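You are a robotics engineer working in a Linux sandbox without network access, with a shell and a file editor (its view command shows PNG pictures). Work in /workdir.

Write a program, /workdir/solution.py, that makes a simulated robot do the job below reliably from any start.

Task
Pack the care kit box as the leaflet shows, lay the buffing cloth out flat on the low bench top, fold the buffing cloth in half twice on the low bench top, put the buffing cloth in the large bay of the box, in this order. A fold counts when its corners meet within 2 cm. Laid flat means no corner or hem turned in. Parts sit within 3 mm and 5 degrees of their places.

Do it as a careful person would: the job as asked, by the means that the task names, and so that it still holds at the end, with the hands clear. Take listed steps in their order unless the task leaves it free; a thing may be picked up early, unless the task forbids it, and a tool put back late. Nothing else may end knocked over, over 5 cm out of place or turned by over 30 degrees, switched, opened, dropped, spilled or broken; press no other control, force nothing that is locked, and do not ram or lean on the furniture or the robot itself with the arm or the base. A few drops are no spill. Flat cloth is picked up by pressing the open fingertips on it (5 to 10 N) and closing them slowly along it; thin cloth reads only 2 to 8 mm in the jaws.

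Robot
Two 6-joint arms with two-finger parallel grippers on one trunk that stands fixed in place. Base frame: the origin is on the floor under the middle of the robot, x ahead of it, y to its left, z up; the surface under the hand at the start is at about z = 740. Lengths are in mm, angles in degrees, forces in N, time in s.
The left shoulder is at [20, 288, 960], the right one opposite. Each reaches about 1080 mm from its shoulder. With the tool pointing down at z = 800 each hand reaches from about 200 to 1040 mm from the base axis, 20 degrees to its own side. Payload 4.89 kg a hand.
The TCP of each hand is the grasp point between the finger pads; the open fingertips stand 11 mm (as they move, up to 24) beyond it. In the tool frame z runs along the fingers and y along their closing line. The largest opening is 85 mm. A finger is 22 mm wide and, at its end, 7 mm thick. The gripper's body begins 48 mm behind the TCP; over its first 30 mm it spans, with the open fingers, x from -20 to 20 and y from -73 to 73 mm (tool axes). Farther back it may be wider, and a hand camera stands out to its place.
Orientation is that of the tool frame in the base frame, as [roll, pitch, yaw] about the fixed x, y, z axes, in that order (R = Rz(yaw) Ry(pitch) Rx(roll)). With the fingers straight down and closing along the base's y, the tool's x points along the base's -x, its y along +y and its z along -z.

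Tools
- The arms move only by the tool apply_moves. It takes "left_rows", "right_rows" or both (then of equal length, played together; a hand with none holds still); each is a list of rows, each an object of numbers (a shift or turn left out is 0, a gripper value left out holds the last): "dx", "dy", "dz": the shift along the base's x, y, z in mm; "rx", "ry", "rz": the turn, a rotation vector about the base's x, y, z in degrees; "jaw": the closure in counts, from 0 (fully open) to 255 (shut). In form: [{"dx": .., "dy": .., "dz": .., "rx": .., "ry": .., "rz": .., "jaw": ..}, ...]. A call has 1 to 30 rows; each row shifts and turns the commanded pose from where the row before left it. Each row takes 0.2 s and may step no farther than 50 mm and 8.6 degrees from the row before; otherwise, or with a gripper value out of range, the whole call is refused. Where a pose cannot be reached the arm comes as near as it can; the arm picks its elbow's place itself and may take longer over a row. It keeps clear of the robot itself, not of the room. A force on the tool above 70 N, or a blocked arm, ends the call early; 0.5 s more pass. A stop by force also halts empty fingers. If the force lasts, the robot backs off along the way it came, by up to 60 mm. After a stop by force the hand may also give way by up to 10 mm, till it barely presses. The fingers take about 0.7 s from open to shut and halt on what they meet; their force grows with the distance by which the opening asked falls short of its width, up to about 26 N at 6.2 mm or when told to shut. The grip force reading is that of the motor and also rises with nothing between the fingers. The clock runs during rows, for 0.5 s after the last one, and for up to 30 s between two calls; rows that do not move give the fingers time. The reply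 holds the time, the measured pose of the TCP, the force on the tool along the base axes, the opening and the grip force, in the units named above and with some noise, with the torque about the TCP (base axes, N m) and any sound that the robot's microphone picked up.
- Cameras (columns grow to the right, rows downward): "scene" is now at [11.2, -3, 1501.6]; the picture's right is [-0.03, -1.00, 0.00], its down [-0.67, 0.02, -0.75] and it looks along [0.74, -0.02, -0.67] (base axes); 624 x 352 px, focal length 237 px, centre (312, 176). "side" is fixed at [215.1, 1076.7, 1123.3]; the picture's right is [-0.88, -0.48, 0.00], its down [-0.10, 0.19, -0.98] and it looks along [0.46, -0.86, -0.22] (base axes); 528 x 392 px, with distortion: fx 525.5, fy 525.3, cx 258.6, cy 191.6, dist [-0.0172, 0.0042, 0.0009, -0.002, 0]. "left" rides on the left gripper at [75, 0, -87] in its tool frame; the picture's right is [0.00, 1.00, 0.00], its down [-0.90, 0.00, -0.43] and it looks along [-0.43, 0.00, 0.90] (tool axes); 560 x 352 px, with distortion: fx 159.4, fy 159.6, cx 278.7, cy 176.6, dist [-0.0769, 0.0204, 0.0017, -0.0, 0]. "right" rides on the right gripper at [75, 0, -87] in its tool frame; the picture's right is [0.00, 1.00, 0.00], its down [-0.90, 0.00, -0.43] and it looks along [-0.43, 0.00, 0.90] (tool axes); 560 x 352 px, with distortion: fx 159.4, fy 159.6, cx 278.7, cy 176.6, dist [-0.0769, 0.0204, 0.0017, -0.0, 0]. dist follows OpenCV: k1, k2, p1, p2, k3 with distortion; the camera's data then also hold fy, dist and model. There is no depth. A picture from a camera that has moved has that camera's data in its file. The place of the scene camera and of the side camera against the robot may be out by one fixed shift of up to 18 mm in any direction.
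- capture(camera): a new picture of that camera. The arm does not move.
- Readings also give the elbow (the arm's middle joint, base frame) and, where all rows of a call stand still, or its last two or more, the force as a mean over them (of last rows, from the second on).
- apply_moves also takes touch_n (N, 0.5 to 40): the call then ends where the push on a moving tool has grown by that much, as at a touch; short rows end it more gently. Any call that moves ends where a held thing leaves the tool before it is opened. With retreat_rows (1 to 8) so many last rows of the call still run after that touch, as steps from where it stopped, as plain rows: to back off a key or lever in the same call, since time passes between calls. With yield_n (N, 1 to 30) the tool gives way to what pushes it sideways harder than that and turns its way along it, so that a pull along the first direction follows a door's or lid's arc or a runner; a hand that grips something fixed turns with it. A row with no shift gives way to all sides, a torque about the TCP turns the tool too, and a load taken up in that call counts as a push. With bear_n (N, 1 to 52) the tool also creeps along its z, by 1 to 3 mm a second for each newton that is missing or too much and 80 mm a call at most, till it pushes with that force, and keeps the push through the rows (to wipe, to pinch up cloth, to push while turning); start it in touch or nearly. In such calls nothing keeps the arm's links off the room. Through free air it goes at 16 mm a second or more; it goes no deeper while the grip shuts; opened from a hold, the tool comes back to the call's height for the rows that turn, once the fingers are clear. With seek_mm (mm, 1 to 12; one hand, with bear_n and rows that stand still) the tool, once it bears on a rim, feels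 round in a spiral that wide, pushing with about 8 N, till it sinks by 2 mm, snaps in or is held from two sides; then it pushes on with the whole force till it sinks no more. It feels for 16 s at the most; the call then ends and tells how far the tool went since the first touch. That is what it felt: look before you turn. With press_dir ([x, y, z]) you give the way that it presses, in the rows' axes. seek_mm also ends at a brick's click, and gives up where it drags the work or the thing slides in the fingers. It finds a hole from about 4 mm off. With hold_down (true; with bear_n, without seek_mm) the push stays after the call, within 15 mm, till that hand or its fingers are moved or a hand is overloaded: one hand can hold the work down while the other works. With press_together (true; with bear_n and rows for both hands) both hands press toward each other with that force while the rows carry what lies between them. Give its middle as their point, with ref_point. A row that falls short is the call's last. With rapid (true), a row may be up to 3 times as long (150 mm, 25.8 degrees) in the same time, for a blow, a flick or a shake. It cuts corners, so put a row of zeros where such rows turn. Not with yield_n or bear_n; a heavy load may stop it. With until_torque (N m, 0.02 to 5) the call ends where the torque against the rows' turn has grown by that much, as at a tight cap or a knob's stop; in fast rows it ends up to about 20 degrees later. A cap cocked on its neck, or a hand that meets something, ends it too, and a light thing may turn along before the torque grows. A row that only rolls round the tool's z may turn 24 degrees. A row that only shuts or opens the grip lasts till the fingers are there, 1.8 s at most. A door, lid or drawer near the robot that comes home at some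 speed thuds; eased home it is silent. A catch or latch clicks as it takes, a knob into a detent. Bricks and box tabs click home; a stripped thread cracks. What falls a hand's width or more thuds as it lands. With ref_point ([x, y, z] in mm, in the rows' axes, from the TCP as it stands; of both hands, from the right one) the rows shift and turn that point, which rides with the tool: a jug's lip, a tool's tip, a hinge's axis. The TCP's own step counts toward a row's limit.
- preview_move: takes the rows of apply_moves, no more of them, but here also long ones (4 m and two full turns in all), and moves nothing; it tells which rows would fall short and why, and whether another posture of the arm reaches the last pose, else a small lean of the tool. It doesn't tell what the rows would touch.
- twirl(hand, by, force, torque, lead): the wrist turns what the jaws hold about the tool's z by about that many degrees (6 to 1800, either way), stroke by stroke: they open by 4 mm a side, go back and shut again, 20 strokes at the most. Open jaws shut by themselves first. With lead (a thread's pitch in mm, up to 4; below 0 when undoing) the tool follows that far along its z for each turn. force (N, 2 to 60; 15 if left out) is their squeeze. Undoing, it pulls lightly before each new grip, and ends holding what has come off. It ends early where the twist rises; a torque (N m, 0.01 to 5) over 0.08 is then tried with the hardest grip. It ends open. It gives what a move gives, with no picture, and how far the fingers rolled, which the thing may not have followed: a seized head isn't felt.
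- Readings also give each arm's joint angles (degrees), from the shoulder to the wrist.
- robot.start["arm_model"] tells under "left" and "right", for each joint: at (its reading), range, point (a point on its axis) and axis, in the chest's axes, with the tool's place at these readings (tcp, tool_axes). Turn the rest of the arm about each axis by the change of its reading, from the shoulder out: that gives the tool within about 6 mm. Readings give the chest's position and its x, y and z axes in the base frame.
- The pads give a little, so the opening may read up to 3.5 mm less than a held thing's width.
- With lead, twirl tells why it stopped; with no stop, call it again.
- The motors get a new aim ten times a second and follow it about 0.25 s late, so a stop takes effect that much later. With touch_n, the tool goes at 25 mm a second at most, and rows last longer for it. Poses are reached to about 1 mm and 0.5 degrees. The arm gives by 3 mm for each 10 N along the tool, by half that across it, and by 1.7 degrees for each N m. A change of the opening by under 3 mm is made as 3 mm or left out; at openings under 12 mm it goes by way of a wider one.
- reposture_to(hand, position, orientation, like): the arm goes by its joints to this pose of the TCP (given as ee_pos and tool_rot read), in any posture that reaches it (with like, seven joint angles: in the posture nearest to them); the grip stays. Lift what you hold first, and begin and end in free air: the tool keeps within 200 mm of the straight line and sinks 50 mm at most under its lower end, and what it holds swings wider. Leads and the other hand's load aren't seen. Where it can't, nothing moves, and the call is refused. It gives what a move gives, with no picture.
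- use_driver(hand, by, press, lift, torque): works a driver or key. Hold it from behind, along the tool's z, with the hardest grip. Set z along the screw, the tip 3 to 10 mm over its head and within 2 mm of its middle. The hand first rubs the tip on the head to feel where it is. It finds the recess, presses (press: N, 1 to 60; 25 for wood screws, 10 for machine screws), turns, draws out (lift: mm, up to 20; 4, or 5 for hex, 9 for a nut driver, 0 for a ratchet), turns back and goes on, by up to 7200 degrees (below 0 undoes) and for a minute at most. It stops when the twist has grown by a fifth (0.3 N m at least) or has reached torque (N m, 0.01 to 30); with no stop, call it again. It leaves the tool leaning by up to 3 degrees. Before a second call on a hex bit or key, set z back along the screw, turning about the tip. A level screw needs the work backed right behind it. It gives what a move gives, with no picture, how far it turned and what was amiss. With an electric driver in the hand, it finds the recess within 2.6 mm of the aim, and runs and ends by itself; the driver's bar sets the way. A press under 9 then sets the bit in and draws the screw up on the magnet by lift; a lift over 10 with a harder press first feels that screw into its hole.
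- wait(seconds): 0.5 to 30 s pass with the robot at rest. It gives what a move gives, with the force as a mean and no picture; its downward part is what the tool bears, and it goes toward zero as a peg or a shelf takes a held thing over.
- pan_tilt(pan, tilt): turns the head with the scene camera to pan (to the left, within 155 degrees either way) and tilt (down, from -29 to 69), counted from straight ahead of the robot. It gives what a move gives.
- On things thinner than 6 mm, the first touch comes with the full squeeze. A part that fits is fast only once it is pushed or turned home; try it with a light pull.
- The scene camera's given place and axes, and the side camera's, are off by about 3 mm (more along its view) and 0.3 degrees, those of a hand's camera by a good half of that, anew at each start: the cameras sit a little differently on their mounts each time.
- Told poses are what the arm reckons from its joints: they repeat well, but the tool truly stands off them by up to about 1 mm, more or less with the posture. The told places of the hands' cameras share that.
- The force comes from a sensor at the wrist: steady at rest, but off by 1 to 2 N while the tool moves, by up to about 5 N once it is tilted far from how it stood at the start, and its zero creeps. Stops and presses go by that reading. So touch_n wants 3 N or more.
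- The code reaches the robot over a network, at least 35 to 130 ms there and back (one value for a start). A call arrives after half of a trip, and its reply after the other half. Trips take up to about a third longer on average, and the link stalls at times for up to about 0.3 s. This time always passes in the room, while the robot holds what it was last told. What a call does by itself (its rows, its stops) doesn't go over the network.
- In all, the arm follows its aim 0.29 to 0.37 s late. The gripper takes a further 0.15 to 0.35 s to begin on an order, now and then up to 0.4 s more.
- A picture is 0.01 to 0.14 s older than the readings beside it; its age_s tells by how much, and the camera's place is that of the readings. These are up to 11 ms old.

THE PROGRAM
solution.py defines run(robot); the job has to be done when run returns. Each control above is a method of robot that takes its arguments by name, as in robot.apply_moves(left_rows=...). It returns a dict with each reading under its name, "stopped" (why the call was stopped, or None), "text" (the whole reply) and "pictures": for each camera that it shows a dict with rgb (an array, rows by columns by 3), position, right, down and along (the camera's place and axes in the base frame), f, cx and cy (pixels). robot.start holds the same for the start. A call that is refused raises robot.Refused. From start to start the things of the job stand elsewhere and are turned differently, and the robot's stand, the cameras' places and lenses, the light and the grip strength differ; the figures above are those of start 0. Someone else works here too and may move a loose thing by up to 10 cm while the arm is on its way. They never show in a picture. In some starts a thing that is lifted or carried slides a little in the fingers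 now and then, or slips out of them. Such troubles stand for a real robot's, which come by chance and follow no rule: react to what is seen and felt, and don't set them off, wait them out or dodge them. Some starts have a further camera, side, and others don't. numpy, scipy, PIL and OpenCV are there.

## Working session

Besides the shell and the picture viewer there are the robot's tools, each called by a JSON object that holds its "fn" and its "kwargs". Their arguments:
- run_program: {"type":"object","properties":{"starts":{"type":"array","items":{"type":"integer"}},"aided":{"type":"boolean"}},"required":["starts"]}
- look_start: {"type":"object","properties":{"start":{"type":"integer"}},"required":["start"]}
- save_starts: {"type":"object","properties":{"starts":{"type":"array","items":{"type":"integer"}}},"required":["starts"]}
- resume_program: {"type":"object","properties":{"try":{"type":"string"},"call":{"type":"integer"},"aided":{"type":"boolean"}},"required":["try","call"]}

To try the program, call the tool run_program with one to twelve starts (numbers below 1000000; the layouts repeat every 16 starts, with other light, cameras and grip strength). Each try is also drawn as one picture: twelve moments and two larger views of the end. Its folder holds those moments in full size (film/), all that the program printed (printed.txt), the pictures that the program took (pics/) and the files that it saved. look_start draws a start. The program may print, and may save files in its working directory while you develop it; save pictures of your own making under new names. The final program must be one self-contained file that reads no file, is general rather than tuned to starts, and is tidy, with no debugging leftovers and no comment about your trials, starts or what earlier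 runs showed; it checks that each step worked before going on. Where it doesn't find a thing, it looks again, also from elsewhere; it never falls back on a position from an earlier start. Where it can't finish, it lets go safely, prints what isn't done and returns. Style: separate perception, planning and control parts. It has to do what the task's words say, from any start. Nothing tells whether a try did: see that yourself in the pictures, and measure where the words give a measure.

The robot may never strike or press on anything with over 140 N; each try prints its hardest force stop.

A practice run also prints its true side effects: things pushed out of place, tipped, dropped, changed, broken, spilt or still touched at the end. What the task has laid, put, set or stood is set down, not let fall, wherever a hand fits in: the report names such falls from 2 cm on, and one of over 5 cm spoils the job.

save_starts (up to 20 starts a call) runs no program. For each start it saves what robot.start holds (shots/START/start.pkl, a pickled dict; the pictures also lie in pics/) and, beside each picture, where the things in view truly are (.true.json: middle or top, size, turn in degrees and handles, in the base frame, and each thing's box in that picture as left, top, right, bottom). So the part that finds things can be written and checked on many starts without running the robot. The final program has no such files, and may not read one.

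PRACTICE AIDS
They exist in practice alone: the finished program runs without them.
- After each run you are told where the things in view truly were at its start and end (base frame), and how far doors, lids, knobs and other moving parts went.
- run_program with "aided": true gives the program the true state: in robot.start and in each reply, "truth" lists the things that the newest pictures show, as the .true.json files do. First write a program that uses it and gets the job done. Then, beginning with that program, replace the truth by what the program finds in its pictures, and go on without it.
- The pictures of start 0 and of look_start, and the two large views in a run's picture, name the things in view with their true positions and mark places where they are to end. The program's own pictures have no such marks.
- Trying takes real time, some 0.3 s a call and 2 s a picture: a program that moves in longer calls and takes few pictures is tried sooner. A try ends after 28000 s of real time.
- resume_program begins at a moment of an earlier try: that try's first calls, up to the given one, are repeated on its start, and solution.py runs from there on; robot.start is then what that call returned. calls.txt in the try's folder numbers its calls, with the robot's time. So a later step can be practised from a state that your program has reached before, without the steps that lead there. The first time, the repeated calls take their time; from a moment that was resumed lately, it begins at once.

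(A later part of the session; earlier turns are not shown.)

{"fn": "run_program", "kwargs": {"starts": [42,45,38,44,47,46,43,40]}}

```text
start 42: the program ran to its end; ended at 917 s after 456 calls; force stops 0; side effects: none; picture: runs/050_start42/film.png
truly, at the start (base frame, mm): care kit box middle [818.0, 86.0, 756.0], turned 104.0 degrees; box divider middle [665.0, -489.0, 765.0], turned -89.0 degrees; well rack middle [735.0, -489.0, 767.0], turned -89.0 degrees; board oil bottle middle [876.0, -378.0, 794.0], turned 96.0 degrees; beeswax tin middle [936.0, -362.0, 765.0], turned -133.0 degrees; wax applicator middle [859.0, -517.0, 776.0], turned 0.0 degrees; sanding cork middle [991.0, -463.0, 753.0], turned -92.0 degrees; buffing cloth middle [845.0, -198.0, 760.0], its own corners [[735.0, -223.0, 741.0], [832.0, -228.0, 741.0], [947.0, -107.0, 741.0], [826.0, -246.0, 745.0]], 19% lying open; low bench top top [1010.0, -150.0, 740.0], turned -90.0 degrees; large bay of the box top [848.0, 93.0, 746.0], turned 104.0 degrees; care kit job board middle [790.0, -488.0, 750.0], turned -89.0 degrees
truly, at the end (base frame, mm): care kit box middle [771.0, 304.0, 756.0], turned 90.0 degrees; box divider middle [703.0, 303.0, 759.0], turned 90.0 degrees; well rack middle [672.0, 303.0, 764.0], turned 90.0 degrees; board oil bottle middle [672.0, 235.0, 813.0], turned -173.0 degrees; beeswax tin middle [672.0, 285.0, 788.0], turned -38.0 degrees; wax applicator middle [672.0, 334.0, 795.0], turned 91.0 degrees; sanding cork middle [672.0, 374.0, 795.0], turned -44.0 degrees; buffing cloth middle [805.0, 308.0, 750.0], its own corners [[737.0, 373.0, 752.0], [742.0, 373.0, 752.0], [731.0, 376.0, 747.0], [736.0, 369.0, 748.0]],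 25% lying open; low bench top top [1010.0, -150.0, 740.0], turned -90.0 degrees; large bay of the box top [802.0, 304.0, 746.0], turned 90.0 degrees; care kit job board middle [790.0, -488.0, 750.0], turned -89.0 degrees
The box is packed, and the folded cloth lies in its large bay.

start 45: the program ran to its end; ended at 848 s after 424 calls; force stops 0; side effects: none; picture: runs/050_start45/film.png
truly, at the start (base frame, mm): care kit box middle [825.0, 147.0, 756.0], turned 6.0 degrees; box divider middle [671.0, -482.0, 765.0], turned -94.0 degrees; well rack middle [741.0, -488.0, 767.0], turned -94.0 degrees; board oil bottle middle [860.0, -502.0, 794.0], turned 54.0 degrees; beeswax tin middle [822.0, -598.0, 769.0], turned 63.0 degrees; wax applicator middle [1019.0, -467.0, 754.0], turned 85.0 degrees; sanding cork middle [939.0, -582.0, 776.0], turned 91.0 degrees; buffing cloth middle [911.0, -183.0, 758.0], its own corners [[794.0, -202.0, 743.0], [893.0, -187.0, 741.0], [1000.0, -85.0, 741.0], [877.0, -232.0, 770.0]], 20% lying open; low bench top top [1010.0, -150.0, 740.0], turned -90.0 degrees; large bay of the box top [828.0, 117.0, 746.0], turned 6.0 degrees
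truly, at the end (base frame, mm): care kit box middle [768.0, 304.0, 756.0], turned 90.0 degrees; box divider middle [700.0, 304.0, 759.0], turned 90.0 degrees; well rack middle [669.0, 303.0, 764.0], turned 90.0 degrees; board oil bottle middle [669.0, 235.0, 813.0], turned -36.0 degrees; beeswax tin middle [669.0, 285.0, 788.0], turned -26.0 degrees; wax applicator middle [668.0, 333.0, 795.0], turned 166.0 degrees; sanding cork middle [668.0, 375.0, 795.0], turned 2.0 degrees; buffing cloth middle [798.0, 302.0, 752.0], its own corners [[732.0, 372.0, 747.0], [732.0, 367.0, 753.0], [729.0, 372.0, 747.0], [741.0, 363.0, 748.0]], 24% lying open; low bench top top [1010.0, -150.0, 740.0], turned -90.0 degrees; large bay of the box top [799.0, 304.0, 746.0], turned 90.0 degrees; care kit job board middle [796.0, -492.0, 750.0], turned -94.0 degrees
truly, parts that move: cnc router emergency stop slides from 0 (shut) to 8 (open) mm: 0 at the start, 0 to 0 on the way, 0 at the end
The box is packed, and the folded cloth lies in its large bay.

start 38: the program ran to its end; ended at 820 s after 415 calls; force stops 0; side effects: none; picture: runs/050_start38/film.png
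truly, at the start (base frame, mm): care kit box middle [782.0, 24.0, 756.0], turned 12.0 degrees; box divider middle [669.0, -543.0, 765.0], turned -89.0 degrees; well rack middle [714.0, -568.0, 767.0], turned 90.0 degrees; board oil bottle middle [938.0, -548.0, 794.0], turned -9.0 degrees; beeswax tin middle [814.0, -538.0, 769.0], turned 119.0 degrees; wax applicator middle [874.0, -361.0, 754.0], turned 10.0 degrees; sanding cork middle [937.0, -627.0, 776.0], turned -27.0 degrees; buffing cloth middle [822.0, -204.0, 760.0], its own corners [[710.0, -232.0, 741.0], [809.0, -236.0, 741.0], [927.0, -127.0, 741.0], [797.0, -251.0, 768.0]], 20% lying open; low bench top top [1010.0, -200.0, 740.0], turned -90.0 degrees; large bay of the box top [789.0, -6.0, 746.0], turned 12.0 degrees
truly, at the end (base frame, mm): care kit box middle [772.0, 305.0, 756.0], turned 90.0 degrees; box divider middle [704.0, 304.0, 759.0], turned -90.0 degrees; well rack middle [674.0, 304.0, 764.0], turned 90.0 degrees; board oil bottle middle [674.0, 236.0, 813.0], turned -99.0 degrees; beeswax tin middle [674.0, 286.0, 788.0], turned 22.0 degrees; wax applicator middle [673.0, 334.0, 795.0], turned -55.0 degrees; sanding cork middle [673.0, 376.0, 795.0], turned -117.0 degrees; buffing cloth middle [808.0, 307.0, 750.0], its own corners [[739.0, 375.0, 747.0], [739.0, 372.0, 748.0], [737.0, 374.0, 749.0], [742.0, 370.0, 751.0]], 25% lying open; low bench top top [1010.0, -200.0, 740.0], turned -90.0 degrees; large bay of the box top [803.0, 305.0, 746.0], turned 90.0 degrees; care kit job board middle [794.0, -540.0, 750.0], turned -89.0 degrees
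truly, parts that move: cnc router emergency stop slides from 0 (shut) to 8 (open) mm: 0 at the start, 0 to 0 on the way, 0 at the end
The box is packed, and the folded cloth lies in its large bay.

start 44: the program ran to its end; ended at 1152 s after 548 calls; force stops 0; side effects: none; picture: runs/050_start44/film.png
truly, at the start (base frame, mm): care kit box middle [767.0, 103.0, 756.0], turned -172.0 degrees; box divider middle [663.0, -614.0, 762.0], turned 90.0 degrees; well rack middle [734.0, -511.0, 767.0], turned -91.0 degrees; board oil bottle middle [909.0, -418.0, 794.0], turned 87.0 degrees; beeswax tin middle [833.0, -418.0, 769.0], turned -146.0 degrees; wax applicator middle [863.0, -504.0, 776.0], turned -10.0 degrees; sanding cork middle [915.0, -570.0, 776.0], turned 6.0 degrees; buffing cloth middle [845.0, -203.0, 758.0], its own corners [[744.0, -231.0, 741.0], [843.0, -227.0, 741.0], [950.0, -102.0, 745.0], [819.0, -267.0, 741.0]], 24% lying open; low bench top top [1010.0, -200.0, 740.0], turned -90.0 degrees; large bay of the box top [762.0, 134.0, 746.0], turned -172.0 degrees; care kit job board middle [788.0, -512.0, 750.0], turned -92.0 degrees
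truly, at the end (base frame, mm): care kit box middle [771.0, 305.0, 756.0], turned 90.0 degrees; box divider middle [703.0, 305.0, 759.0], turned 90.0 degrees; well rack middle [673.0, 304.0, 764.0], turned 90.0 degrees; board oil bottle middle [673.0, 235.0, 813.0], turned 170.0 degrees; beeswax tin middle [673.0, 285.0, 788.0], turned -52.0 degrees; wax applicator middle [672.0, 334.0, 795.0], turned 80.0 degrees; sanding cork middle [672.0, 376.0, 795.0], turned 104.0 degrees; buffing cloth middle [804.0, 312.0, 750.0], its own corners [[730.0, 380.0, 752.0], [748.0, 378.0, 759.0], [739.0, 378.0, 753.0], [733.0, 375.0, 751.0]], 27% lying open; low bench top top [1010.0, -200.0, 740.0], turned -90.0 degrees; large bay of the box top [802.0, 305.0, 746.0], turned 90.0 degrees; care kit job board middle [788.0, -512.0, 750.0], turned -92.0 degrees
The box is packed, and the folded cloth lies in its large bay.

start 47: the program ran to its end; ended at 816 s after 381 calls; force stops 0; side effects: none; picture: runs/050_start47/film.png
truly, at the start (base frame, mm): care kit box middle [902.0, 113.0, 756.0], turned -175.0 degrees; box divider middle [730.0, -461.0, 765.0], turned -90.0 degrees; well rack middle [800.0, -461.0, 767.0], turned -90.0 degrees; board oil bottle middle [994.0, -483.0, 794.0], turned -178.0 degrees; beeswax tin middle [872.0, -396.0, 769.0], turned -162.0 degrees; wax applicator middle [948.0, -375.0, 776.0], turned -30.0 degrees; sanding cork middle [910.0, -520.0, 776.0], turned 63.0 degrees; buffing cloth middle [916.0, -147.0, 758.0], its own corners [[793.0, -154.0, 741.0], [906.0, -176.0, 741.0], [1030.0, -59.0, 741.0], [893.0, -207.0, 741.0]], 28% lying open; low bench top top [1060.0, -150.0, 740.0], turned -90.0 degrees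; large bay of the box top [899.0, 144.0, 746.0], turned -175.0 degrees; care kit job board middle [855.0, -461.0, 750.0], turned -90.0 degrees
truly, at the end (base frame, mm): care kit box middle [822.0, 305.0, 756.0], turned 90.0 degrees; box divider middle [754.0, 305.0, 759.0], turned 90.0 degrees; well rack middle [723.0, 305.0, 764.0], turned 91.0 degrees; board oil bottle middle [723.0, 237.0, 813.0], turned 94.0 degrees; beeswax tin middle [722.0, 287.0, 788.0], turned 109.0 degrees; wax applicator middle [722.0, 334.0, 795.0], turned -119.0 degrees; sanding cork middle [722.0, 377.0, 795.0], turned -26.0 degrees; buffing cloth middle [849.0, 308.0, 751.0], its own corners [[774.0, 377.0, 747.0], [782.0, 367.0, 748.0], [777.0, 368.0, 749.0], [782.0, 368.0, 753.0]], 25% lying open; low bench top top [1060.0, -150.0, 740.0], turned -90.0 degrees; large bay of the box top [853.0, 305.0, 746.0], turned 90.0 degrees
The box is packed, and the folded cloth lies in its large bay.

start 46: the program ran to its end; ended at 946 s after 457 calls; force stops 0; side effects: none; picture: runs/050_start46/film.png
truly, at the start (base frame, mm): care kit box middle [781.0, 264.0, 756.0], turned 41.0 degrees; box divider middle [961.0, -585.0, 762.0], turned -177.0 degrees; well rack middle [727.0, -445.0, 767.0], turned -83.0 degrees; board oil bottle middle [904.0, -379.0, 794.0], turned 89.0 degrees; beeswax tin middle [636.0, -527.0, 765.0], turned -12.0 degrees; wax applicator middle [912.0, -449.0, 776.0], turned 28.0 degrees; sanding cork middle [803.0, -455.0, 776.0], turned 176.0 degrees; buffing cloth middle [845.0, -153.0, 758.0], its own corners [[744.0, -181.0, 741.0], [843.0, -177.0, 741.0], [950.0, -52.0, 745.0], [819.0, -217.0, 741.0]], 24% lying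 open; low bench top top [1010.0, -150.0, 740.0], turned -90.0 degrees; large bay of the box top [801.0, 241.0, 746.0], turned 41.0 degrees; care kit job board middle [805.0, -485.0, 750.0], turned -90.0 degrees
truly, at the end (base frame, mm): care kit box middle [770.0, 305.0, 756.0], turned 90.0 degrees; box divider middle [702.0, 305.0, 759.0], turned -90.0 degrees; well rack middle [672.0, 304.0, 764.0], turned 90.0 degrees; board oil bottle middle [672.0, 236.0, 813.0], turned 0.0 degrees; beeswax tin middle [672.0, 286.0, 788.0], turned -103.0 degrees; wax applicator middle [671.0, 334.0, 795.0], turned -62.0 degrees; sanding cork middle [672.0, 377.0, 795.0], turned 86.0 degrees; buffing cloth middle [791.0, 305.0, 749.0], its own corners [[733.0, 373.0, 754.0], [724.0, 381.0, 747.0], [729.0, 379.0, 751.0], [742.0, 368.0, 751.0]], 27% lying open; low bench top top [1010.0, -150.0, 740.0], turned -90.0 degrees; large bay of the box top [801.0, 305.0, 746.0], turned 90.0 degrees; care kit job board middle [805.0, -485.0, 750.0], turned -90.0 degrees
truly, parts that move: cnc router emergency stop slides from 0 (shut) to 8 (open) mm: 0 at the start, 0 to 0 on the way, 0 at the end
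The box is packed, and the folded cloth lies in its large bay.

start 43: the program ran to its end; ended at 1707 s after 826 calls; force stops 0; side effects: none; picture: runs/050_start43/film.png
truly, at the start (base frame, mm): care kit box middle [786.0, -10.0, 756.0], turned 20.0 degrees; box divider middle [668.0, -475.0, 758.0], turned 86.0 degrees; well rack middle [750.0, -585.0, 767.0], turned -90.0 degrees; board oil bottle middle [863.0, -410.0, 758.0], turned -4.0 degrees; beeswax tin middle [826.0, -594.0, 769.0], turned 78.0 degrees; wax applicator middle [911.0, -411.0, 755.0], turned -169.0 degrees; sanding cork middle [993.0, -537.0, 753.0], turned -100.0 degrees; buffing cloth middle [818.0, -245.0, 757.0], its own corners [[681.0, -264.0, 747.0], [806.0, -286.0, 741.0], [906.0, -170.0, 741.0], [812.0, -205.0, 741.0]], 23% lying open; low bench top top [1010.0, -250.0, 740.0], turned -90.0 degrees; large bay of the box top [797.0, -39.0, 746.0], turned 20.0 degrees
truly, at the end (base frame, mm): care kit box middle [770.0, 305.0, 756.0], turned 90.0 degrees; box divider middle [702.0, 305.0, 759.0], turned -90.0 degrees; well rack middle [671.0, 305.0, 764.0], turned 90.0 degrees; board oil bottle middle [672.0, 236.0, 813.0], turned 28.0 degrees; beeswax tin middle [672.0, 287.0, 788.0], turned -15.0 degrees; wax applicator middle [671.0, 334.0, 795.0], turned 119.0 degrees; sanding cork middle [670.0, 377.0, 795.0], turned 15.0 degrees; buffing cloth middle [802.0, 308.0, 751.0], its own corners [[736.0, 371.0, 752.0], [737.0, 373.0, 752.0], [729.0, 374.0, 747.0], [731.0, 372.0, 748.0]], 25% lying open; low bench top top [1010.0, -250.0, 740.0], turned -90.0 degrees; large bay of the box top [801.0, 305.0, 746.0], turned 90.0 degrees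; care kit job board middle [805.0, -585.0, 750.0], turned -90.0 degrees
Trying the divider again: the divider is not in the fingers.
Trying the tin again: stopped in row 5 (right hand): the held thing left the tool.
The cloth does not lie neatly folded, so it is spread again.
Spreading the cloth again: the cloth is not in the fingers.
Spreading the cloth again: stopped in row 29 (right hand): the held thing left the tool.
Spreading the cloth again: the cloth has bunched up at the hand.
Spreading the cloth again: the cloth has moved.
The box is packed, and the folded cloth lies in its large bay.

start 40: the program ran to its end; ended at 1371 s after 623 calls; force stops 0; side effects: none; picture: runs/050_start40/film.png
truly, at the start (base frame, mm): care kit box middle [872.0, 25.0, 756.0], turned -68.0 degrees; box divider middle [676.0, -416.0, 762.0], turned 102.0 degrees; well rack middle [763.0, -489.0, 767.0], turned -98.0 degrees; board oil bottle middle [878.0, -540.0, 794.0], turned 172.0 degrees; beeswax tin middle [837.0, -649.0, 759.0], turned 172.0 degrees; wax applicator middle [939.0, -519.0, 776.0], turned 46.0 degrees; sanding cork middle [925.0, -614.0, 776.0], turned 93.0 degrees; buffing cloth middle [855.0, -248.0, 759.0], its own corners [[747.0, -271.0, 741.0], [837.0, -258.0, 741.0], [967.0, -172.0, 741.0], [824.0, -279.0, 781.0]], 19% lying open; low bench top top [1010.0, -200.0, 740.0], turned -90.0 degrees; large bay of the box top [844.0, 13.0, 746.0], turned -68.0 degrees
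truly, at the end (base frame, mm): care kit box middle [770.0, 305.0, 756.0], turned 90.0 degrees; box divider middle [702.0, 305.0, 759.0], turned 90.0 degrees; well rack middle [671.0, 304.0, 764.0], turned 90.0 degrees; board oil bottle middle [671.0, 235.0, 813.0], turned -99.0 degrees; beeswax tin middle [670.0, 286.0, 788.0], turned -136.0 degrees; wax applicator middle [671.0, 334.0, 795.0], turned -44.0 degrees; sanding cork middle [671.0, 377.0, 795.0], turned -176.0 degrees; buffing cloth middle [799.0, 306.0, 749.0], its own corners [[735.0, 372.0, 757.0], [734.0, 372.0, 752.0], [731.0, 375.0, 748.0], [731.0, 376.0, 747.0]], 26% lying open; low bench top top [1010.0, -200.0, 740.0], turned -90.0 degrees; large bay of the box top [801.0, 305.0, 746.0], turned 90.0 degrees; care kit job board middle [817.0, -497.0, 750.0], turned -98.0 degrees
truly, parts that move: cnc router emergency stop slides from 0 (shut) to 8 (open) mm: 0 at the start, 0 to 0 on the way, 0 at the end
Trying the rack again: stopped in row 21 (right hand): the held thing left the tool.
The cloth does not lie neatly folded, so it is spread again.
Spreading the cloth again: the cloth has bunched up at the hand.
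Spreading the cloth again: the cloth has bunched up at the hand.
The box is packed, and the folded cloth lies in its large bay.
```

```bash
cd /workdir; ls; ls runs | tail -15; cat runs/050_start46/printed.txt; wc -l solution.py; diff solution.py runs/050_start42/solution.py && echo same
```

```text
dev
dev_bak_1540
dev_bak_1955
dev_bak_2315
log.txt
pics
runs
shots
solution.py
start0
048_start18
048_start21
048_start23
049_start32
049_start35
049_start36
049_start41
050_start38
050_start40
050_start42
050_start43
050_start44
050_start45
050_start46
050_start47
The box is packed, and the folded cloth lies in its large bay.
2570 solution.py
same
```

```bash
cd /workdir; cat dev/p46_cloth.py
```

```text
# ======================================================================================
# Control: handling the cloth
# ======================================================================================
PRESS_DOWN = [0, 0, -1]
HIGH_LOOK_Z = 1075.0


class ClothHands:
    """What the hands can do with the cloth."""

    def __init__(self, body, eyes, scene):
        self.body, self.eyes, self.scene = body, eyes, scene

    def find(self, height=HIGH_LOOK_Z, z=CLOTH_Z):
        """Looks at the cloth from above till all its outline has been seen."""
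        front = self.scene.front
        near = self.scene.cloth.mean(axis=0) if len(self.scene.cloth) else vec(front + 200, CLOTH_Y - 100, 0)
        hand, other = HANDS if near[1] > 60 else HANDS[::-1]
        self.eyes.park(other)
        region = (front - 70, -480), (front + 500, 480)
        look = lambda p, shift: self.eyes.look(hand, at_height(p + shift, height), at_height(p, BENCH_Z), yaws=(0, 30, -30))
        views = [look(near, side * (height - BENCH_Z) / 5 * Y) for side in (-1, 1)]
        for elsewhere in (vec(0, -220, 0), vec(0, 220, 0), vec(160, 0, 0), vec(-100, 0, 0)):
            outline = Outline(views, region, z)
            if outline and outline.sure.all():
                break
            views.append(look(outline.points[~outline.sure].mean(axis=0) if outline else near + elsewhere, 0 * Y))
        sight = ClothSight(views, region, z)
        if not sight.outline:
            raise Failed("the cloth wasn't found")
        self.scene.cloth = at_height(sight.outline.middle, BENCH_Z)[None]
        return sight

    def look_again(self, hand, corner, reach=25.0):
        """A corner as the hand's camera shows it from close by, or None."""
        return Outline([self.eyes.view(hand)], around(corner.p, 90), corner.p[2]).corner_near(corner, reach)

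    def pinch(self, hand, corner, later, inside=False):
        """Pinches up the cloth at a corner that is later to point along this bearing; returns the Pinch."""
        arm = self.body.arms[hand]
        pinch = plan_pinch(arm, corner, later)
        if pinch is None:
            raise Failed("the cloth is out of reach")
        self.eyes.travel(hand, tips_reaching(arm, at_height(corner.p, CLEAR_Z - 24), pinch.yaw), jaw=85)
        self.body.move(hand, pinch.tool.raised(65))
        outline = Outline([self.eyes.view(hand)], around(corner.p, 90))
        if not outline or outline.gaps([corner.p])[0] > 25 and not inside:
            raise Failed("the cloth has moved")
        seen = outline.corner_near(corner, 25)
        if seen:
            pinch = Pinch(pinch.tool.shifted(seen.p - corner.p), pinch.yaw, pinch.out)
        self.body.move(hand, pinch.tool.raised(50 if inside else 22), jaw=PINCH_OPENING)
        self.body.touch(hand, pinch.tool.raised(-10), 4)
        closing = [{"jaw": jaw_counts(opening)} for opening in np.linspace(PINCH_OPENING, 12, 5)[1:]]
        self.body.send({hand: closing + [{"jaw": 255}, {}]}, bear_n=6, press_dir=PRESS_DOWN)
        self.body.move(hand, self.body.pose(hand).raised(20), step=15)
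        if not self.has_cloth(hand):
            raise Failed("the cloth is not in the fingers")
        return pinch

    def tips(self, hand):
        return self.body.pose(hand).to_world(fingertip(0) * Z)

    def has_cloth(self, hand):
        return 0.15 < self.body.opening(hand) < 12 and self.body.squeeze(hand) > 1

    def carry(self, paths, step=30.0):
        """Moves hands that hold the cloth; they have to keep it."""
        self.body.go(paths, step=step)
        if not all(self.has_cloth(hand) for hand in paths):
            raise Failed("the cloth slipped from the fingers")

    def unpinch(self, hand):
        """Sets the pinched cloth on the bench and spreads its pleat by opening the fingers on it."""
        self.body.touch(hand, self.body.plumb(hand, 40), 3)
        opening = [{"jaw": jaw_counts(opening)} for opening in np.linspace(0, PINCH_OPENING, 5)[1:]]
        self.body.send({hand: opening + [{}]}, bear_n=3, press_dir=PRESS_DOWN)
        self.lift_off([hand])

    def set_hem(self, margins):
        """Lets go of a hem that is held just over the bench, and pats down its corners, which keep some bend."""
        corners = {hand: self.tips(hand) + margins[hand] + 2 * X for hand in HANDS}
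        self.body.send({hand: [{"jaw": jaw_counts(48)}, {}, {}] for hand in HANDS})
        self.body.go({hand: [self.body.pose(hand).backed(30)] for hand in HANDS}, step=15)
        toe, paths = toe_for(corners.values()) * 1.5, {hand: [] for hand in HANDS}
        for hand, (back, inset, z) in itertools.product(HANDS, corner_pats(norm(corners["left"] - corners["right"]))):
            place = at_height(corners[hand] - vec(back, SIDES[hand] * inset, 0), CLOTH_Z + z)
            paths[hand].append(resting(reachable_hem_tool(self.body.arms[hand], place, 90, SIDES[hand], toe)).raised(-0.5))
        self.body.go({hand: path[:1] for hand, path in paths.items()}, jaw=0)
        self.body.go({hand: path[1:] for hand, path in paths.items()}, step=7)

    def lift_off(self, hands):
        self.body.go({hand: [self.body.pose(hand).raised(70)] for hand in hands}, step=20)

    def slide(self, frames, presses, opening=0.0, force=4.0):
        """Presses the fingertips on the cloth and slides it along the bench (see slide_paths)."""
        paths = slide_paths(self.body.arms, frames, presses, self.scene.front)
        for hand in HANDS:
            if hand not in paths:
                self.eyes.park(hand)
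        for hand in sorted(paths, key=lambda hand: self.body.is_at(hand, PARKED[hand])):
            path = paths[hand] = [tool.backed(fingertip(opening) - fingertip(0)) for tool in paths[hand]]
            above = at_height(path[0].to_world(fingertip(opening) * Z), CLEAR_Z - 40)
            yaw = presses[hand][1] + bearing(frames[0].R[:, 0])
            self.eyes.travel(hand, tips_reaching(self.body.arms[hand], above, yaw), jaw=opening)
        self.body.go({hand: [path[0].raised(25)] for hand, path in paths.items()})
        for hand, path in paths.items():
            self.body.touch(hand, path[0].raised(-10), 3)
            path[:] = [tool.raised(self.body.aims[hand].p[2] - path[0].p[2]) for tool in path]
        self.body.follow(paths, step=14, bear_n=force, press_dir=PRESS_DOWN)
        self.lift_off(list(paths))
        self.scene.cloth = (frames[-1] @ frames[0].inverse()).to_world(self.scene.cloth)

    def steer(self, *frames):
        """Slides and turns the cloth as a whole, with the right hand's open fingertips on either side of a point."""
        first, last = (bearing(frames[i].R[:, 0]) for i in (0, -1))
        self.slide(frames, {"right": (np.zeros(3), wrap(first - last) / 2 - first)}, opening=85, force=5)

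    def draw_to_edge(self, ends, insets):
        """Drags the cloth by the ends of a hem till that stands out over the front edge; returns them there."""
        hem, length = hem_frame(ends)
        goal = level_pose((self.scene.front - OVERHANG, CLOTH_Y, CLOTH_Z), 0)
        aside = {hand: SIDES[hand] * max(length / 2 - insets[hand] - 12, 72) for hand in HANDS}
        self.slide([hem, goal], {hand: (vec(max(40, self.scene.front + 20 - end.p[0]), aside[hand], 0), 0.0)
                                 for hand, end in ends.items()})
        return {hand: self.end_at_edge(self.eyes.view(hand), end, SIDES[hand] * insets[hand])
                for hand, end in sheet_ends(goal, (0, length)).items()}

    def end_at_edge(self, view, expected, inset, overhang=OVERHANG):
        """The end of a hem that has been drawn over the front edge, and is to be gripped inset to the right of it."""
        outline = Outline([view], around(expected.p, 110), CLOTH_Z - 4)
        y = (outline.corner_near(expected, 25) or expected).p[1]
        hem = outline.points[np.abs(outline.points[:, 1] - y + inset) < 8, 0]
        if not len(hem) or not -10 < self.scene.front - hem.min() - overhang < 13:
            raise Failed("the cloth's hem is not at the edge")
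        return Corner(vec(hem.min(), y, CLOTH_Z), expected.out, expected.flaw)

    def grip_hem(self, places, toe=0.0, opening=45.0, z=BENCH_Z - 1, overhang=OVERHANG):
        """Takes the hem that stands out over the front edge. Places are {hand: (y, the camera's side)}."""
        x = self.scene.front - 1 - toe / 6
        stages = [(x - overhang - 29, 860, 60), (x - overhang - 31, 800, 45), (x - overhang - 21, z + 12, HEM_PITCH + 3)]
        self.body.go({h: [hem_tool((sx, y, sz), pitch, 0, side, toe) for sx, sz, pitch in stages]
                      for h, (y, side) in places.items()}, jaw=opening)
        self.body.go({h: [hem_tool((x, y, z), HEM_PITCH, 0, side, toe)] for h, (y, side) in places.items()}, step=15)
        self.body.send({hand: [{"jaw": 255}, {}] for hand in places})
        for hand in places:
            if self.body.opening(hand) > 6:         # cloth stands on edge between the pads: draw it straight and take it anew
                self.body.send({hand: [{"dx": -3, "dz": 2}, {}, {"jaw": jaw_counts(20)}, {"dx": 3, "dz": -2}, {}]})
                self.body.set_jaw(hand, 0)
        if not all(self.has_cloth(hand) for hand in places):
            raise Failed("the hem is not in the fingers")
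        return {hand: vec(x, y, z) for hand, (y, _) in places.items()}

    def grip_ends(self, ends, insets):
        """Takes such a hem beside its ends ({hand: Corner}). Returns the places of the fingertips, the margins from
        these to the corners once the hem points away from the robot, and the hands' toe."""
        places = {hand: end.p[1] - SIDES[hand] * insets[hand] for hand, end in ends.items()}
        toe = toe_for(places.values())
        tips = self.grip_hem({hand: (y, SIDES[hand]) for hand, y in places.items()}, toe)
        return tips, {hand: (tips[hand] - ends[hand].p) * (1, -1, 0) for hand in HANDS}, toe

    def trail(self, hand, yaw):
        """Lets the cloth hang from one hand and trails it down along the bench."""
        start, tips = bearing(-self.body.pose(hand).R[:, 0]), self.tips(hand)
        way = lambda along, z: vec(self.scene.front + 140, CLOTH_Y - 25 + SIDES[hand] * along, z)
        stages = [(at_height(tips, max(tips[2], 860)), start), (way(30, 1130), start), (way(-120, 1140), yaw), (way(-170, 1135), yaw),
                  (way(-110, 1080), yaw), (way(170, BENCH_Z + 55), yaw), (way(195, BENCH_Z + 35), yaw)]
        self.carry({hand: [tips_reaching(self.body.arms[hand], p, yaw) for p, yaw in stages]})
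        self.scene.cloth = way(0, BENCH_Z)[None]

    def drop(self):
        """Sets down what the hands hold, opens them and draws them back."""
        holding = [hand for hand in HANDS if self.has_cloth(hand)]
        for hand in HANDS:
            now = self.body.pose(hand)
            if hand not in holding[-1:]:
                self.body.set_jaw(hand, PINCH_OPENING)
                self.body.follow({hand: [now.backed(40), Pose(at_height(now.backed(40).p, max(now.p[2], CLEAR_Z)), now.R)]})
                self.body.follow({hand: [PARKED[hand]]})
            else:
                holding = [hand]
        for hand in holding:
            with contextlib.suppress(Failed):
                if self.body.pose(hand).p[2] > BENCH_Z + 75:
                    self.trail(hand, 0.0)
            self.unpinch(hand)


class Spreader:
    """Lays the cloth out flat: hung from both hands, it is drawn onto the bench over the front edge."""
    ROUNDS = 30

    def __init__(self, hands):
        self.hands, self.body, self.eyes, self.scene = hands, hands.body, hands.eyes, hands.scene

    def spread(self):
        """Returns the near hem of the flat cloth."""
        trouble, last, before, stalls, tries = "it stays folded", None, 0.0, 0, 0
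        for number in range(self.ROUNDS):
            try:
                sight = self.hands.find()
                openness = sight.openness()
                whole = openness > 0.975
                flat = whole and sight.unevenness() < min(7.5 + number / 5, 11)
                stalled = last == "turn over" and not whole and openness < before + (0.02 if openness > 0.6 else 0.08)
                stalls += stalled * (1 if openness > 0.6 else 3)
                hem = best_hem(sight, 90 if stalled else 0)
                if is_in_box(self.scene, sight.outline):
                    last = "fetch"
                    self.fetch(sight)
                elif not hem or openness < 0.35 or stalls > 2:
                    last, stalls, tries = "open out", 0, tries + 1
                    self.open_out(first_hold(sight, max(tries - 2, 0)))
                elif whole and not flat and sight.blunt_corners() and last != "smooth":
                    last = "smooth"
                    for corner in sight.blunt_corners():
                        self.smooth(corner)
                elif abs(bearing(hem_frame(hem)[0].R[:, 0])) > 60:
                    last, stalls = "swing", stalls + (last == "swing")
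                    self.swing(sight, hem)
                elif flat and sight.outline.points[:, 0].min() > self.scene.front:
                    return hem
                else:
                    last, before = "turn over", openness
                    self.turn_over(hem)
            except SETBACKS as setback:
                trouble, last, stalls = setback, None, stalls + 1
                print(f"Spreading the cloth again: {setback}.")
                self.hands.drop()
        raise Failed(f"the cloth is not laid out flat ({trouble})")

    def fetch(self, sight):
        """Takes cloth that lies badly in or on the box back to the bare bench."""
        self.hands.pinch("left", Corner(sight.outline.core - 18 * X, -X, 9.0), 180, inside=True)
        self.hands.carry({"left": [tips_reaching(self.body.arms["left"], at_height(self.hands.tips("left"), 1120), 0)]})
        self.hands.trail("left", 0.0)
        self.hands.unpinch("left")

    def smooth(self, corner):
        """Strokes a bent corner outward with the shut fingertips, and pats it down."""
        hand, other = HANDS if corner.p[1] > CLOTH_Y else HANDS[::-1]
        frame = level_pose(at_height(corner.p, CLOTH_Z), bearing(corner.out))
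        strokes = [p for end in ((-12, 26), (-12, -26), (12, 0)) for p in ((-68, 0, 28), (-68, 0, 2.5), (*end, 2.5), (*end, 28))]
        points = frame.to_world([(-68, 0, CLEAR_Z - 24 - CLOTH_Z), *strokes, (-14, 0, 28), (-14, 0, -0.5), (-14, 0, 70)])
        above, *path = (resting(tips_reaching(self.body.arms[hand], p, 0)) for p in points)
        self.eyes.park(other)
        self.eyes.travel(hand, above, jaw=0)
        self.body.move(hand, path[0])
        self.body.move(hand, *path[1:], step=12)

    def swing(self, sight, hem):
        """Turns the cloth so that a hem faces the robot."""
        frame = hem_frame(hem)[0]
        start = Pose(sight.outline.core, frame.R)
        place = start.to_local(frame.p)
        self.hands.steer(start, level_pose((self.scene.front + 60 - place[0], CLOTH_Y - place[1] / 2, start.p[2]), 0))

    def open_out(self, corner):
        """Takes one corner, trails the cloth from it, takes a second hold, and lays the cloth."""
        if plan_pinch(self.body.arms["right"], corner, -90) is None:
            start = level_pose(corner.p - 45 * corner.out, 0)
            goal = start.shifted(130 * unit(vec(self.scene.front + 100, CLOTH_Y, start.p[2]) - start.p))
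            self.hands.slide([start, goal], {"right": (np.zeros(3), 0.0)})
            return
        right = self.hands.pinch("right", corner, -90)
        self.hands.trail("right", right.yaw_for(-90))
        held = self.hands.tips("right")
        middle = at_height(held + 250 * Y, BENCH_Z)
        outline = Outline([self.eyes.look("left", at_height(middle, 1040), middle, yaws=(0, 30, -30))], around(middle, 220))
        if not outline or outline.sure.sum() < 80:
            raise Failed("the trailing cloth is out of sight")
        second = second_hold(outline, held)
        if norm((second.p - held)[:2]) < 170:
            raise Failed("the cloth has bunched up at the hand")
        swing = 90 - bearing(second.p - held)
        left = self.hands.pinch("left", second, bearing(second.out) + swing)
        yaws = {"left": left.yaw + swing, "right": right.yaw_for(swing - 80)}
        self.lay(lambda hand, p, _: tips_reaching(self.body.arms[hand], p, yaws[hand]), CLOTH_Y - 25, 100, 25, stretch=80)
        for hand in HANDS:
            self.hands.unpinch(hand)

    def turn_over(self, hem):
        """Takes the cloth by a hem and lays it anew, so that the other corners hang out and pass over the edge."""
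        insets = hem_insets(hem)
        tips, margins, toe = self.hands.grip_ends(self.hands.draw_to_edge(hem, insets), insets)
        tool_at = lambda hand, p, pitch: reachable_hem_tool(self.body.arms[hand], p, pitch, SIDES[hand], toe)
        self.hands.carry({h: [tool_at(h, tips[h] + 16 * Z, HEM_PITCH), tool_at(h, tips[h] + vec(30, 0, 60), 35)]
                          for h in HANDS}, step=20)
        self.lay(tool_at, CLOTH_Y, norm(tips["left"] - tips["right"]) / 2, OVERHANG)
        self.hands.set_hem(margins)

    def lay(self, tool_at, y, half, depth, stretch=0.0):
        """Lets the cloth hang from both hands, which hold it depth from its hem, and draws it onto the bench."""
        front = self.scene.front
        both = lambda *stages: {h: [tool_at(h, vec(front + x, y + SIDES[h] * half, z), pitch) for x, z, pitch in stages] for h in HANDS}
        self.hands.carry(both((110, 900, 60), (60, 1045, 75)))
        if stretch:
            self.body.follow({hand: [self.body.aims[hand].shifted(SIDES[hand] * stretch * Y)] for hand in HANDS}, step=5, touch_n=3)
            half = norm(self.hands.tips("left") - self.hands.tips("right")) / 2 - 5
        end = CLOTH_SIDE - depth + 22
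        self.hands.carry(both((-30, 1040, 75), (-30, 900, 75), (70, 800, 78), (end - 50, 770, 82), (end, 750, 86)))
        self.scene.cloth = vec(front + 160, CLOTH_Y, BENCH_Z)[None]


class Folder:
    """Folds the flat cloth twice, each time by a hem that stands out over the front edge, and lays it in the box."""
    ARC = ((0, 755, HEM_PITCH), (39, 790, 30), (108, 850, 55), (152, 845, 70), (224, 772, 84))     # the fingertips' x, z and pitch
    INSETS = dict.fromkeys(HANDS, HEM_INSET)
    DEPTH = 32.0        # the packet is gripped this far in from its corner
    TOE = 8.0           # the hand that holds it leans away from the rack
    # the fingertips' way along the bay's diagonal, with their height and pitch; and the places to pat, along and across it
    LAYING = ((185, 205, 60), (135, 180, 60), (75, 160, 60), (25, 135, 60), (-13, 100, 62), (-37, 65, 65), (-51, 35, 68), (-58, 13, 71))
    PATS = ((-62, 0), (-46, -38), (-64, -20), (-46, 38), (-64, 20), (-84, 0), (0, -82), (0, 82))

    def __init__(self, hands):
        self.hands, self.body, self.eyes, self.scene = hands, hands.body, hands.eyes, hands.scene

    def measure(self, folds, fussy):
        """The pose and size of the cloth; None unless it lies on the bench as the neat rectangle that so many folds make."""
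        sight = self.hands.find(1000, CLOTH_Z + 3)
        wavy = fussy and folds == 2 and sight.dent() > DENT_LIMIT
        neat = sight.misfold(folds) < FOLD_LIMIT and not wavy and not is_in_box(self.scene, sight.outline)
        return sheet_frame(sight.outline.sheet()) if neat else None

    def fold_over(self, ends, folds):
        """Grips the hem beside its ends ({hand: Corner}) and lays each on the corner across from it."""
        tips, margins, toe = self.hands.grip_ends(ends, self.INSETS)
        tool_at = lambda hand, p, z, pitch: reachable_hem_tool(self.body.arms[hand], at_height(p, z), pitch, SIDES[hand], toe)
        self.hands.carry({h: [tool_at(h, tips[h] + x * X, z, pitch) for x, z, pitch in self.ARC] for h in HANDS}, step=20)
        targets = {}
        for hand in HANDS:
            expected = Corner(at_height(ends[hand].p + CLOTH_SIDE * X, CLOTH_Z + 1), heading(45 * SIDES[hand]), 0.0)
            targets[hand] = (self.hands.look_again(hand, expected, 35) or expected).p
        goals = landings(norm(tips["left"] - tips["right"]) - 1, margins, targets, folds)
        self.hands.carry({hand: [tool_at(hand, goals[hand], 751 + toe / 5, 86)] for hand in HANDS}, step=10)
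        self.hands.set_hem(margins)
        self.scene.cloth = ((targets["left"] + targets["right"]) / 2 - FOLDED_SIDE / 2 * X)[None]

    def first_fold(self, hem):
        self.fold_over(self.hands.draw_to_edge(hem, self.INSETS), 1)

    def to_edge(self, sheet, size, y, overhang):
        """Turns folded cloth to point ahead and slides it till it stands out over the front edge; returns its pose and a view of it."""
        turned, goal = (level_pose((self.scene.front + x, y, sheet.p[2]), 0) for x in (norm(size) / 2 + 5, size[0] / 2 - overhang))
        self.hands.steer(sheet, turned, goal)
        self.eyes.travel("right", tips_down((self.scene.front + 46 - overhang, y, BENCH_Z + 85), 0))
        return goal, self.eyes.view("right")

    def second_fold(self, strip, size):
        if size[0] < size[1]:
            strip, size = strip @ level_pose((0, 0, 0), 90), size[::-1]
        strip, view = self.to_edge(strip, size, CLOTH_Y, OVERHANG)
        self.fold_over({hand: self.hands.end_at_edge(view, end, SIDES[hand] * HEM_INSET)
                        for hand, end in sheet_ends(strip, size).items()}, 2)

    def bay(self, yaw=0.0):
        """The pose of the middle of the large bay's floor, its x toward the right wall or turned left from there."""
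        return self.scene.places[BOX] @ level_pose((0, LARGE_BAY_Y, BOX.half[2] - BOX.depth), 180 + yaw)

    def take_packet(self, packet, size):
        """Lifts the packet where the cloth's four corners lie on each other, so that they can't part."""
        packet, view = self.to_edge(packet @ level_pose((0, 0, 0), 135), vec(norm(size), 0), 0.0, self.DEPTH)
        corner = self.hands.end_at_edge(view, Corner(packet.to_world(-norm(size) / 2 * X), -X, 0.0), 0, self.DEPTH)
        self.eyes.park("right")
        tip = self.hands.grip_hem({"left": (corner.p[1], 1)}, self.TOE, opening=58, z=BENCH_Z + 1, overhang=self.DEPTH)["left"]
        rise = ((0, 16, HEM_PITCH), (25, 70, 40), (90, 150, 55), (150, 215, 60))
        self.hands.carry({"left": [hem_tool(tip + vec(dx, 0, dz), pitch, 0, 1, self.TOE) for dx, dz, pitch in rise]}, step=25)

    def stow(self, packet, size):
        """Lays the packet in the large bay, drawing it in over the rim corner first."""
        def over(along, z, pitch, across=0):
            diagonal = self.bay(45)
            return hem_tool(diagonal.to_world((along, across, z)), pitch, bearing(diagonal.R[:, 0]), 1, self.TOE)

        self.take_packet(packet, size)
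        self.hands.carry({"left": [over(185, 230, 60), over(110, 240, 60)]}, step=25)
        view, box = self.eyes.view("left"), self.scene.places[BOX]
        view.clear &= ndimage.maximum_filter(greenness(view), 7) < 0.19
        if not (self.scene.refit_box([view], box) or self.scene.find_box([view], around(box.p, 130))):
            raise Failed("the box is out of sight")
        self.hands.carry({"left": [over(185, 235, 60)] + [over(*stage) for stage in self.LAYING]}, step=15)
        self.body.send({"left": [{"jaw": jaw_counts(28)}, {}, {}]})
        self.body.move("left", self.body.pose("left").backed(self.DEPTH + 35), step=15)
        self.body.move("left", over(-60, 55, 90), jaw=0)
        self.body.move("left", *(over(along, z, 90, across) for along, across in self.PATS for z in (34, 5, 34)),
                       over(0, 70, 90, 60), step=10)
        self.scene.cloth = self.bay().p[None]

    def is_stowed(self):
        """Whether the packet lies neatly within the large bay."""
        sight = self.hands.find(1000, self.bay().p[2] + 6)
        return sight.misfold(2) < FOLD_LIMIT and np.abs(self.bay().to_local(sight.outline.points)[:, :2]).max() < BOX.bay[0] / 2 + 4
```

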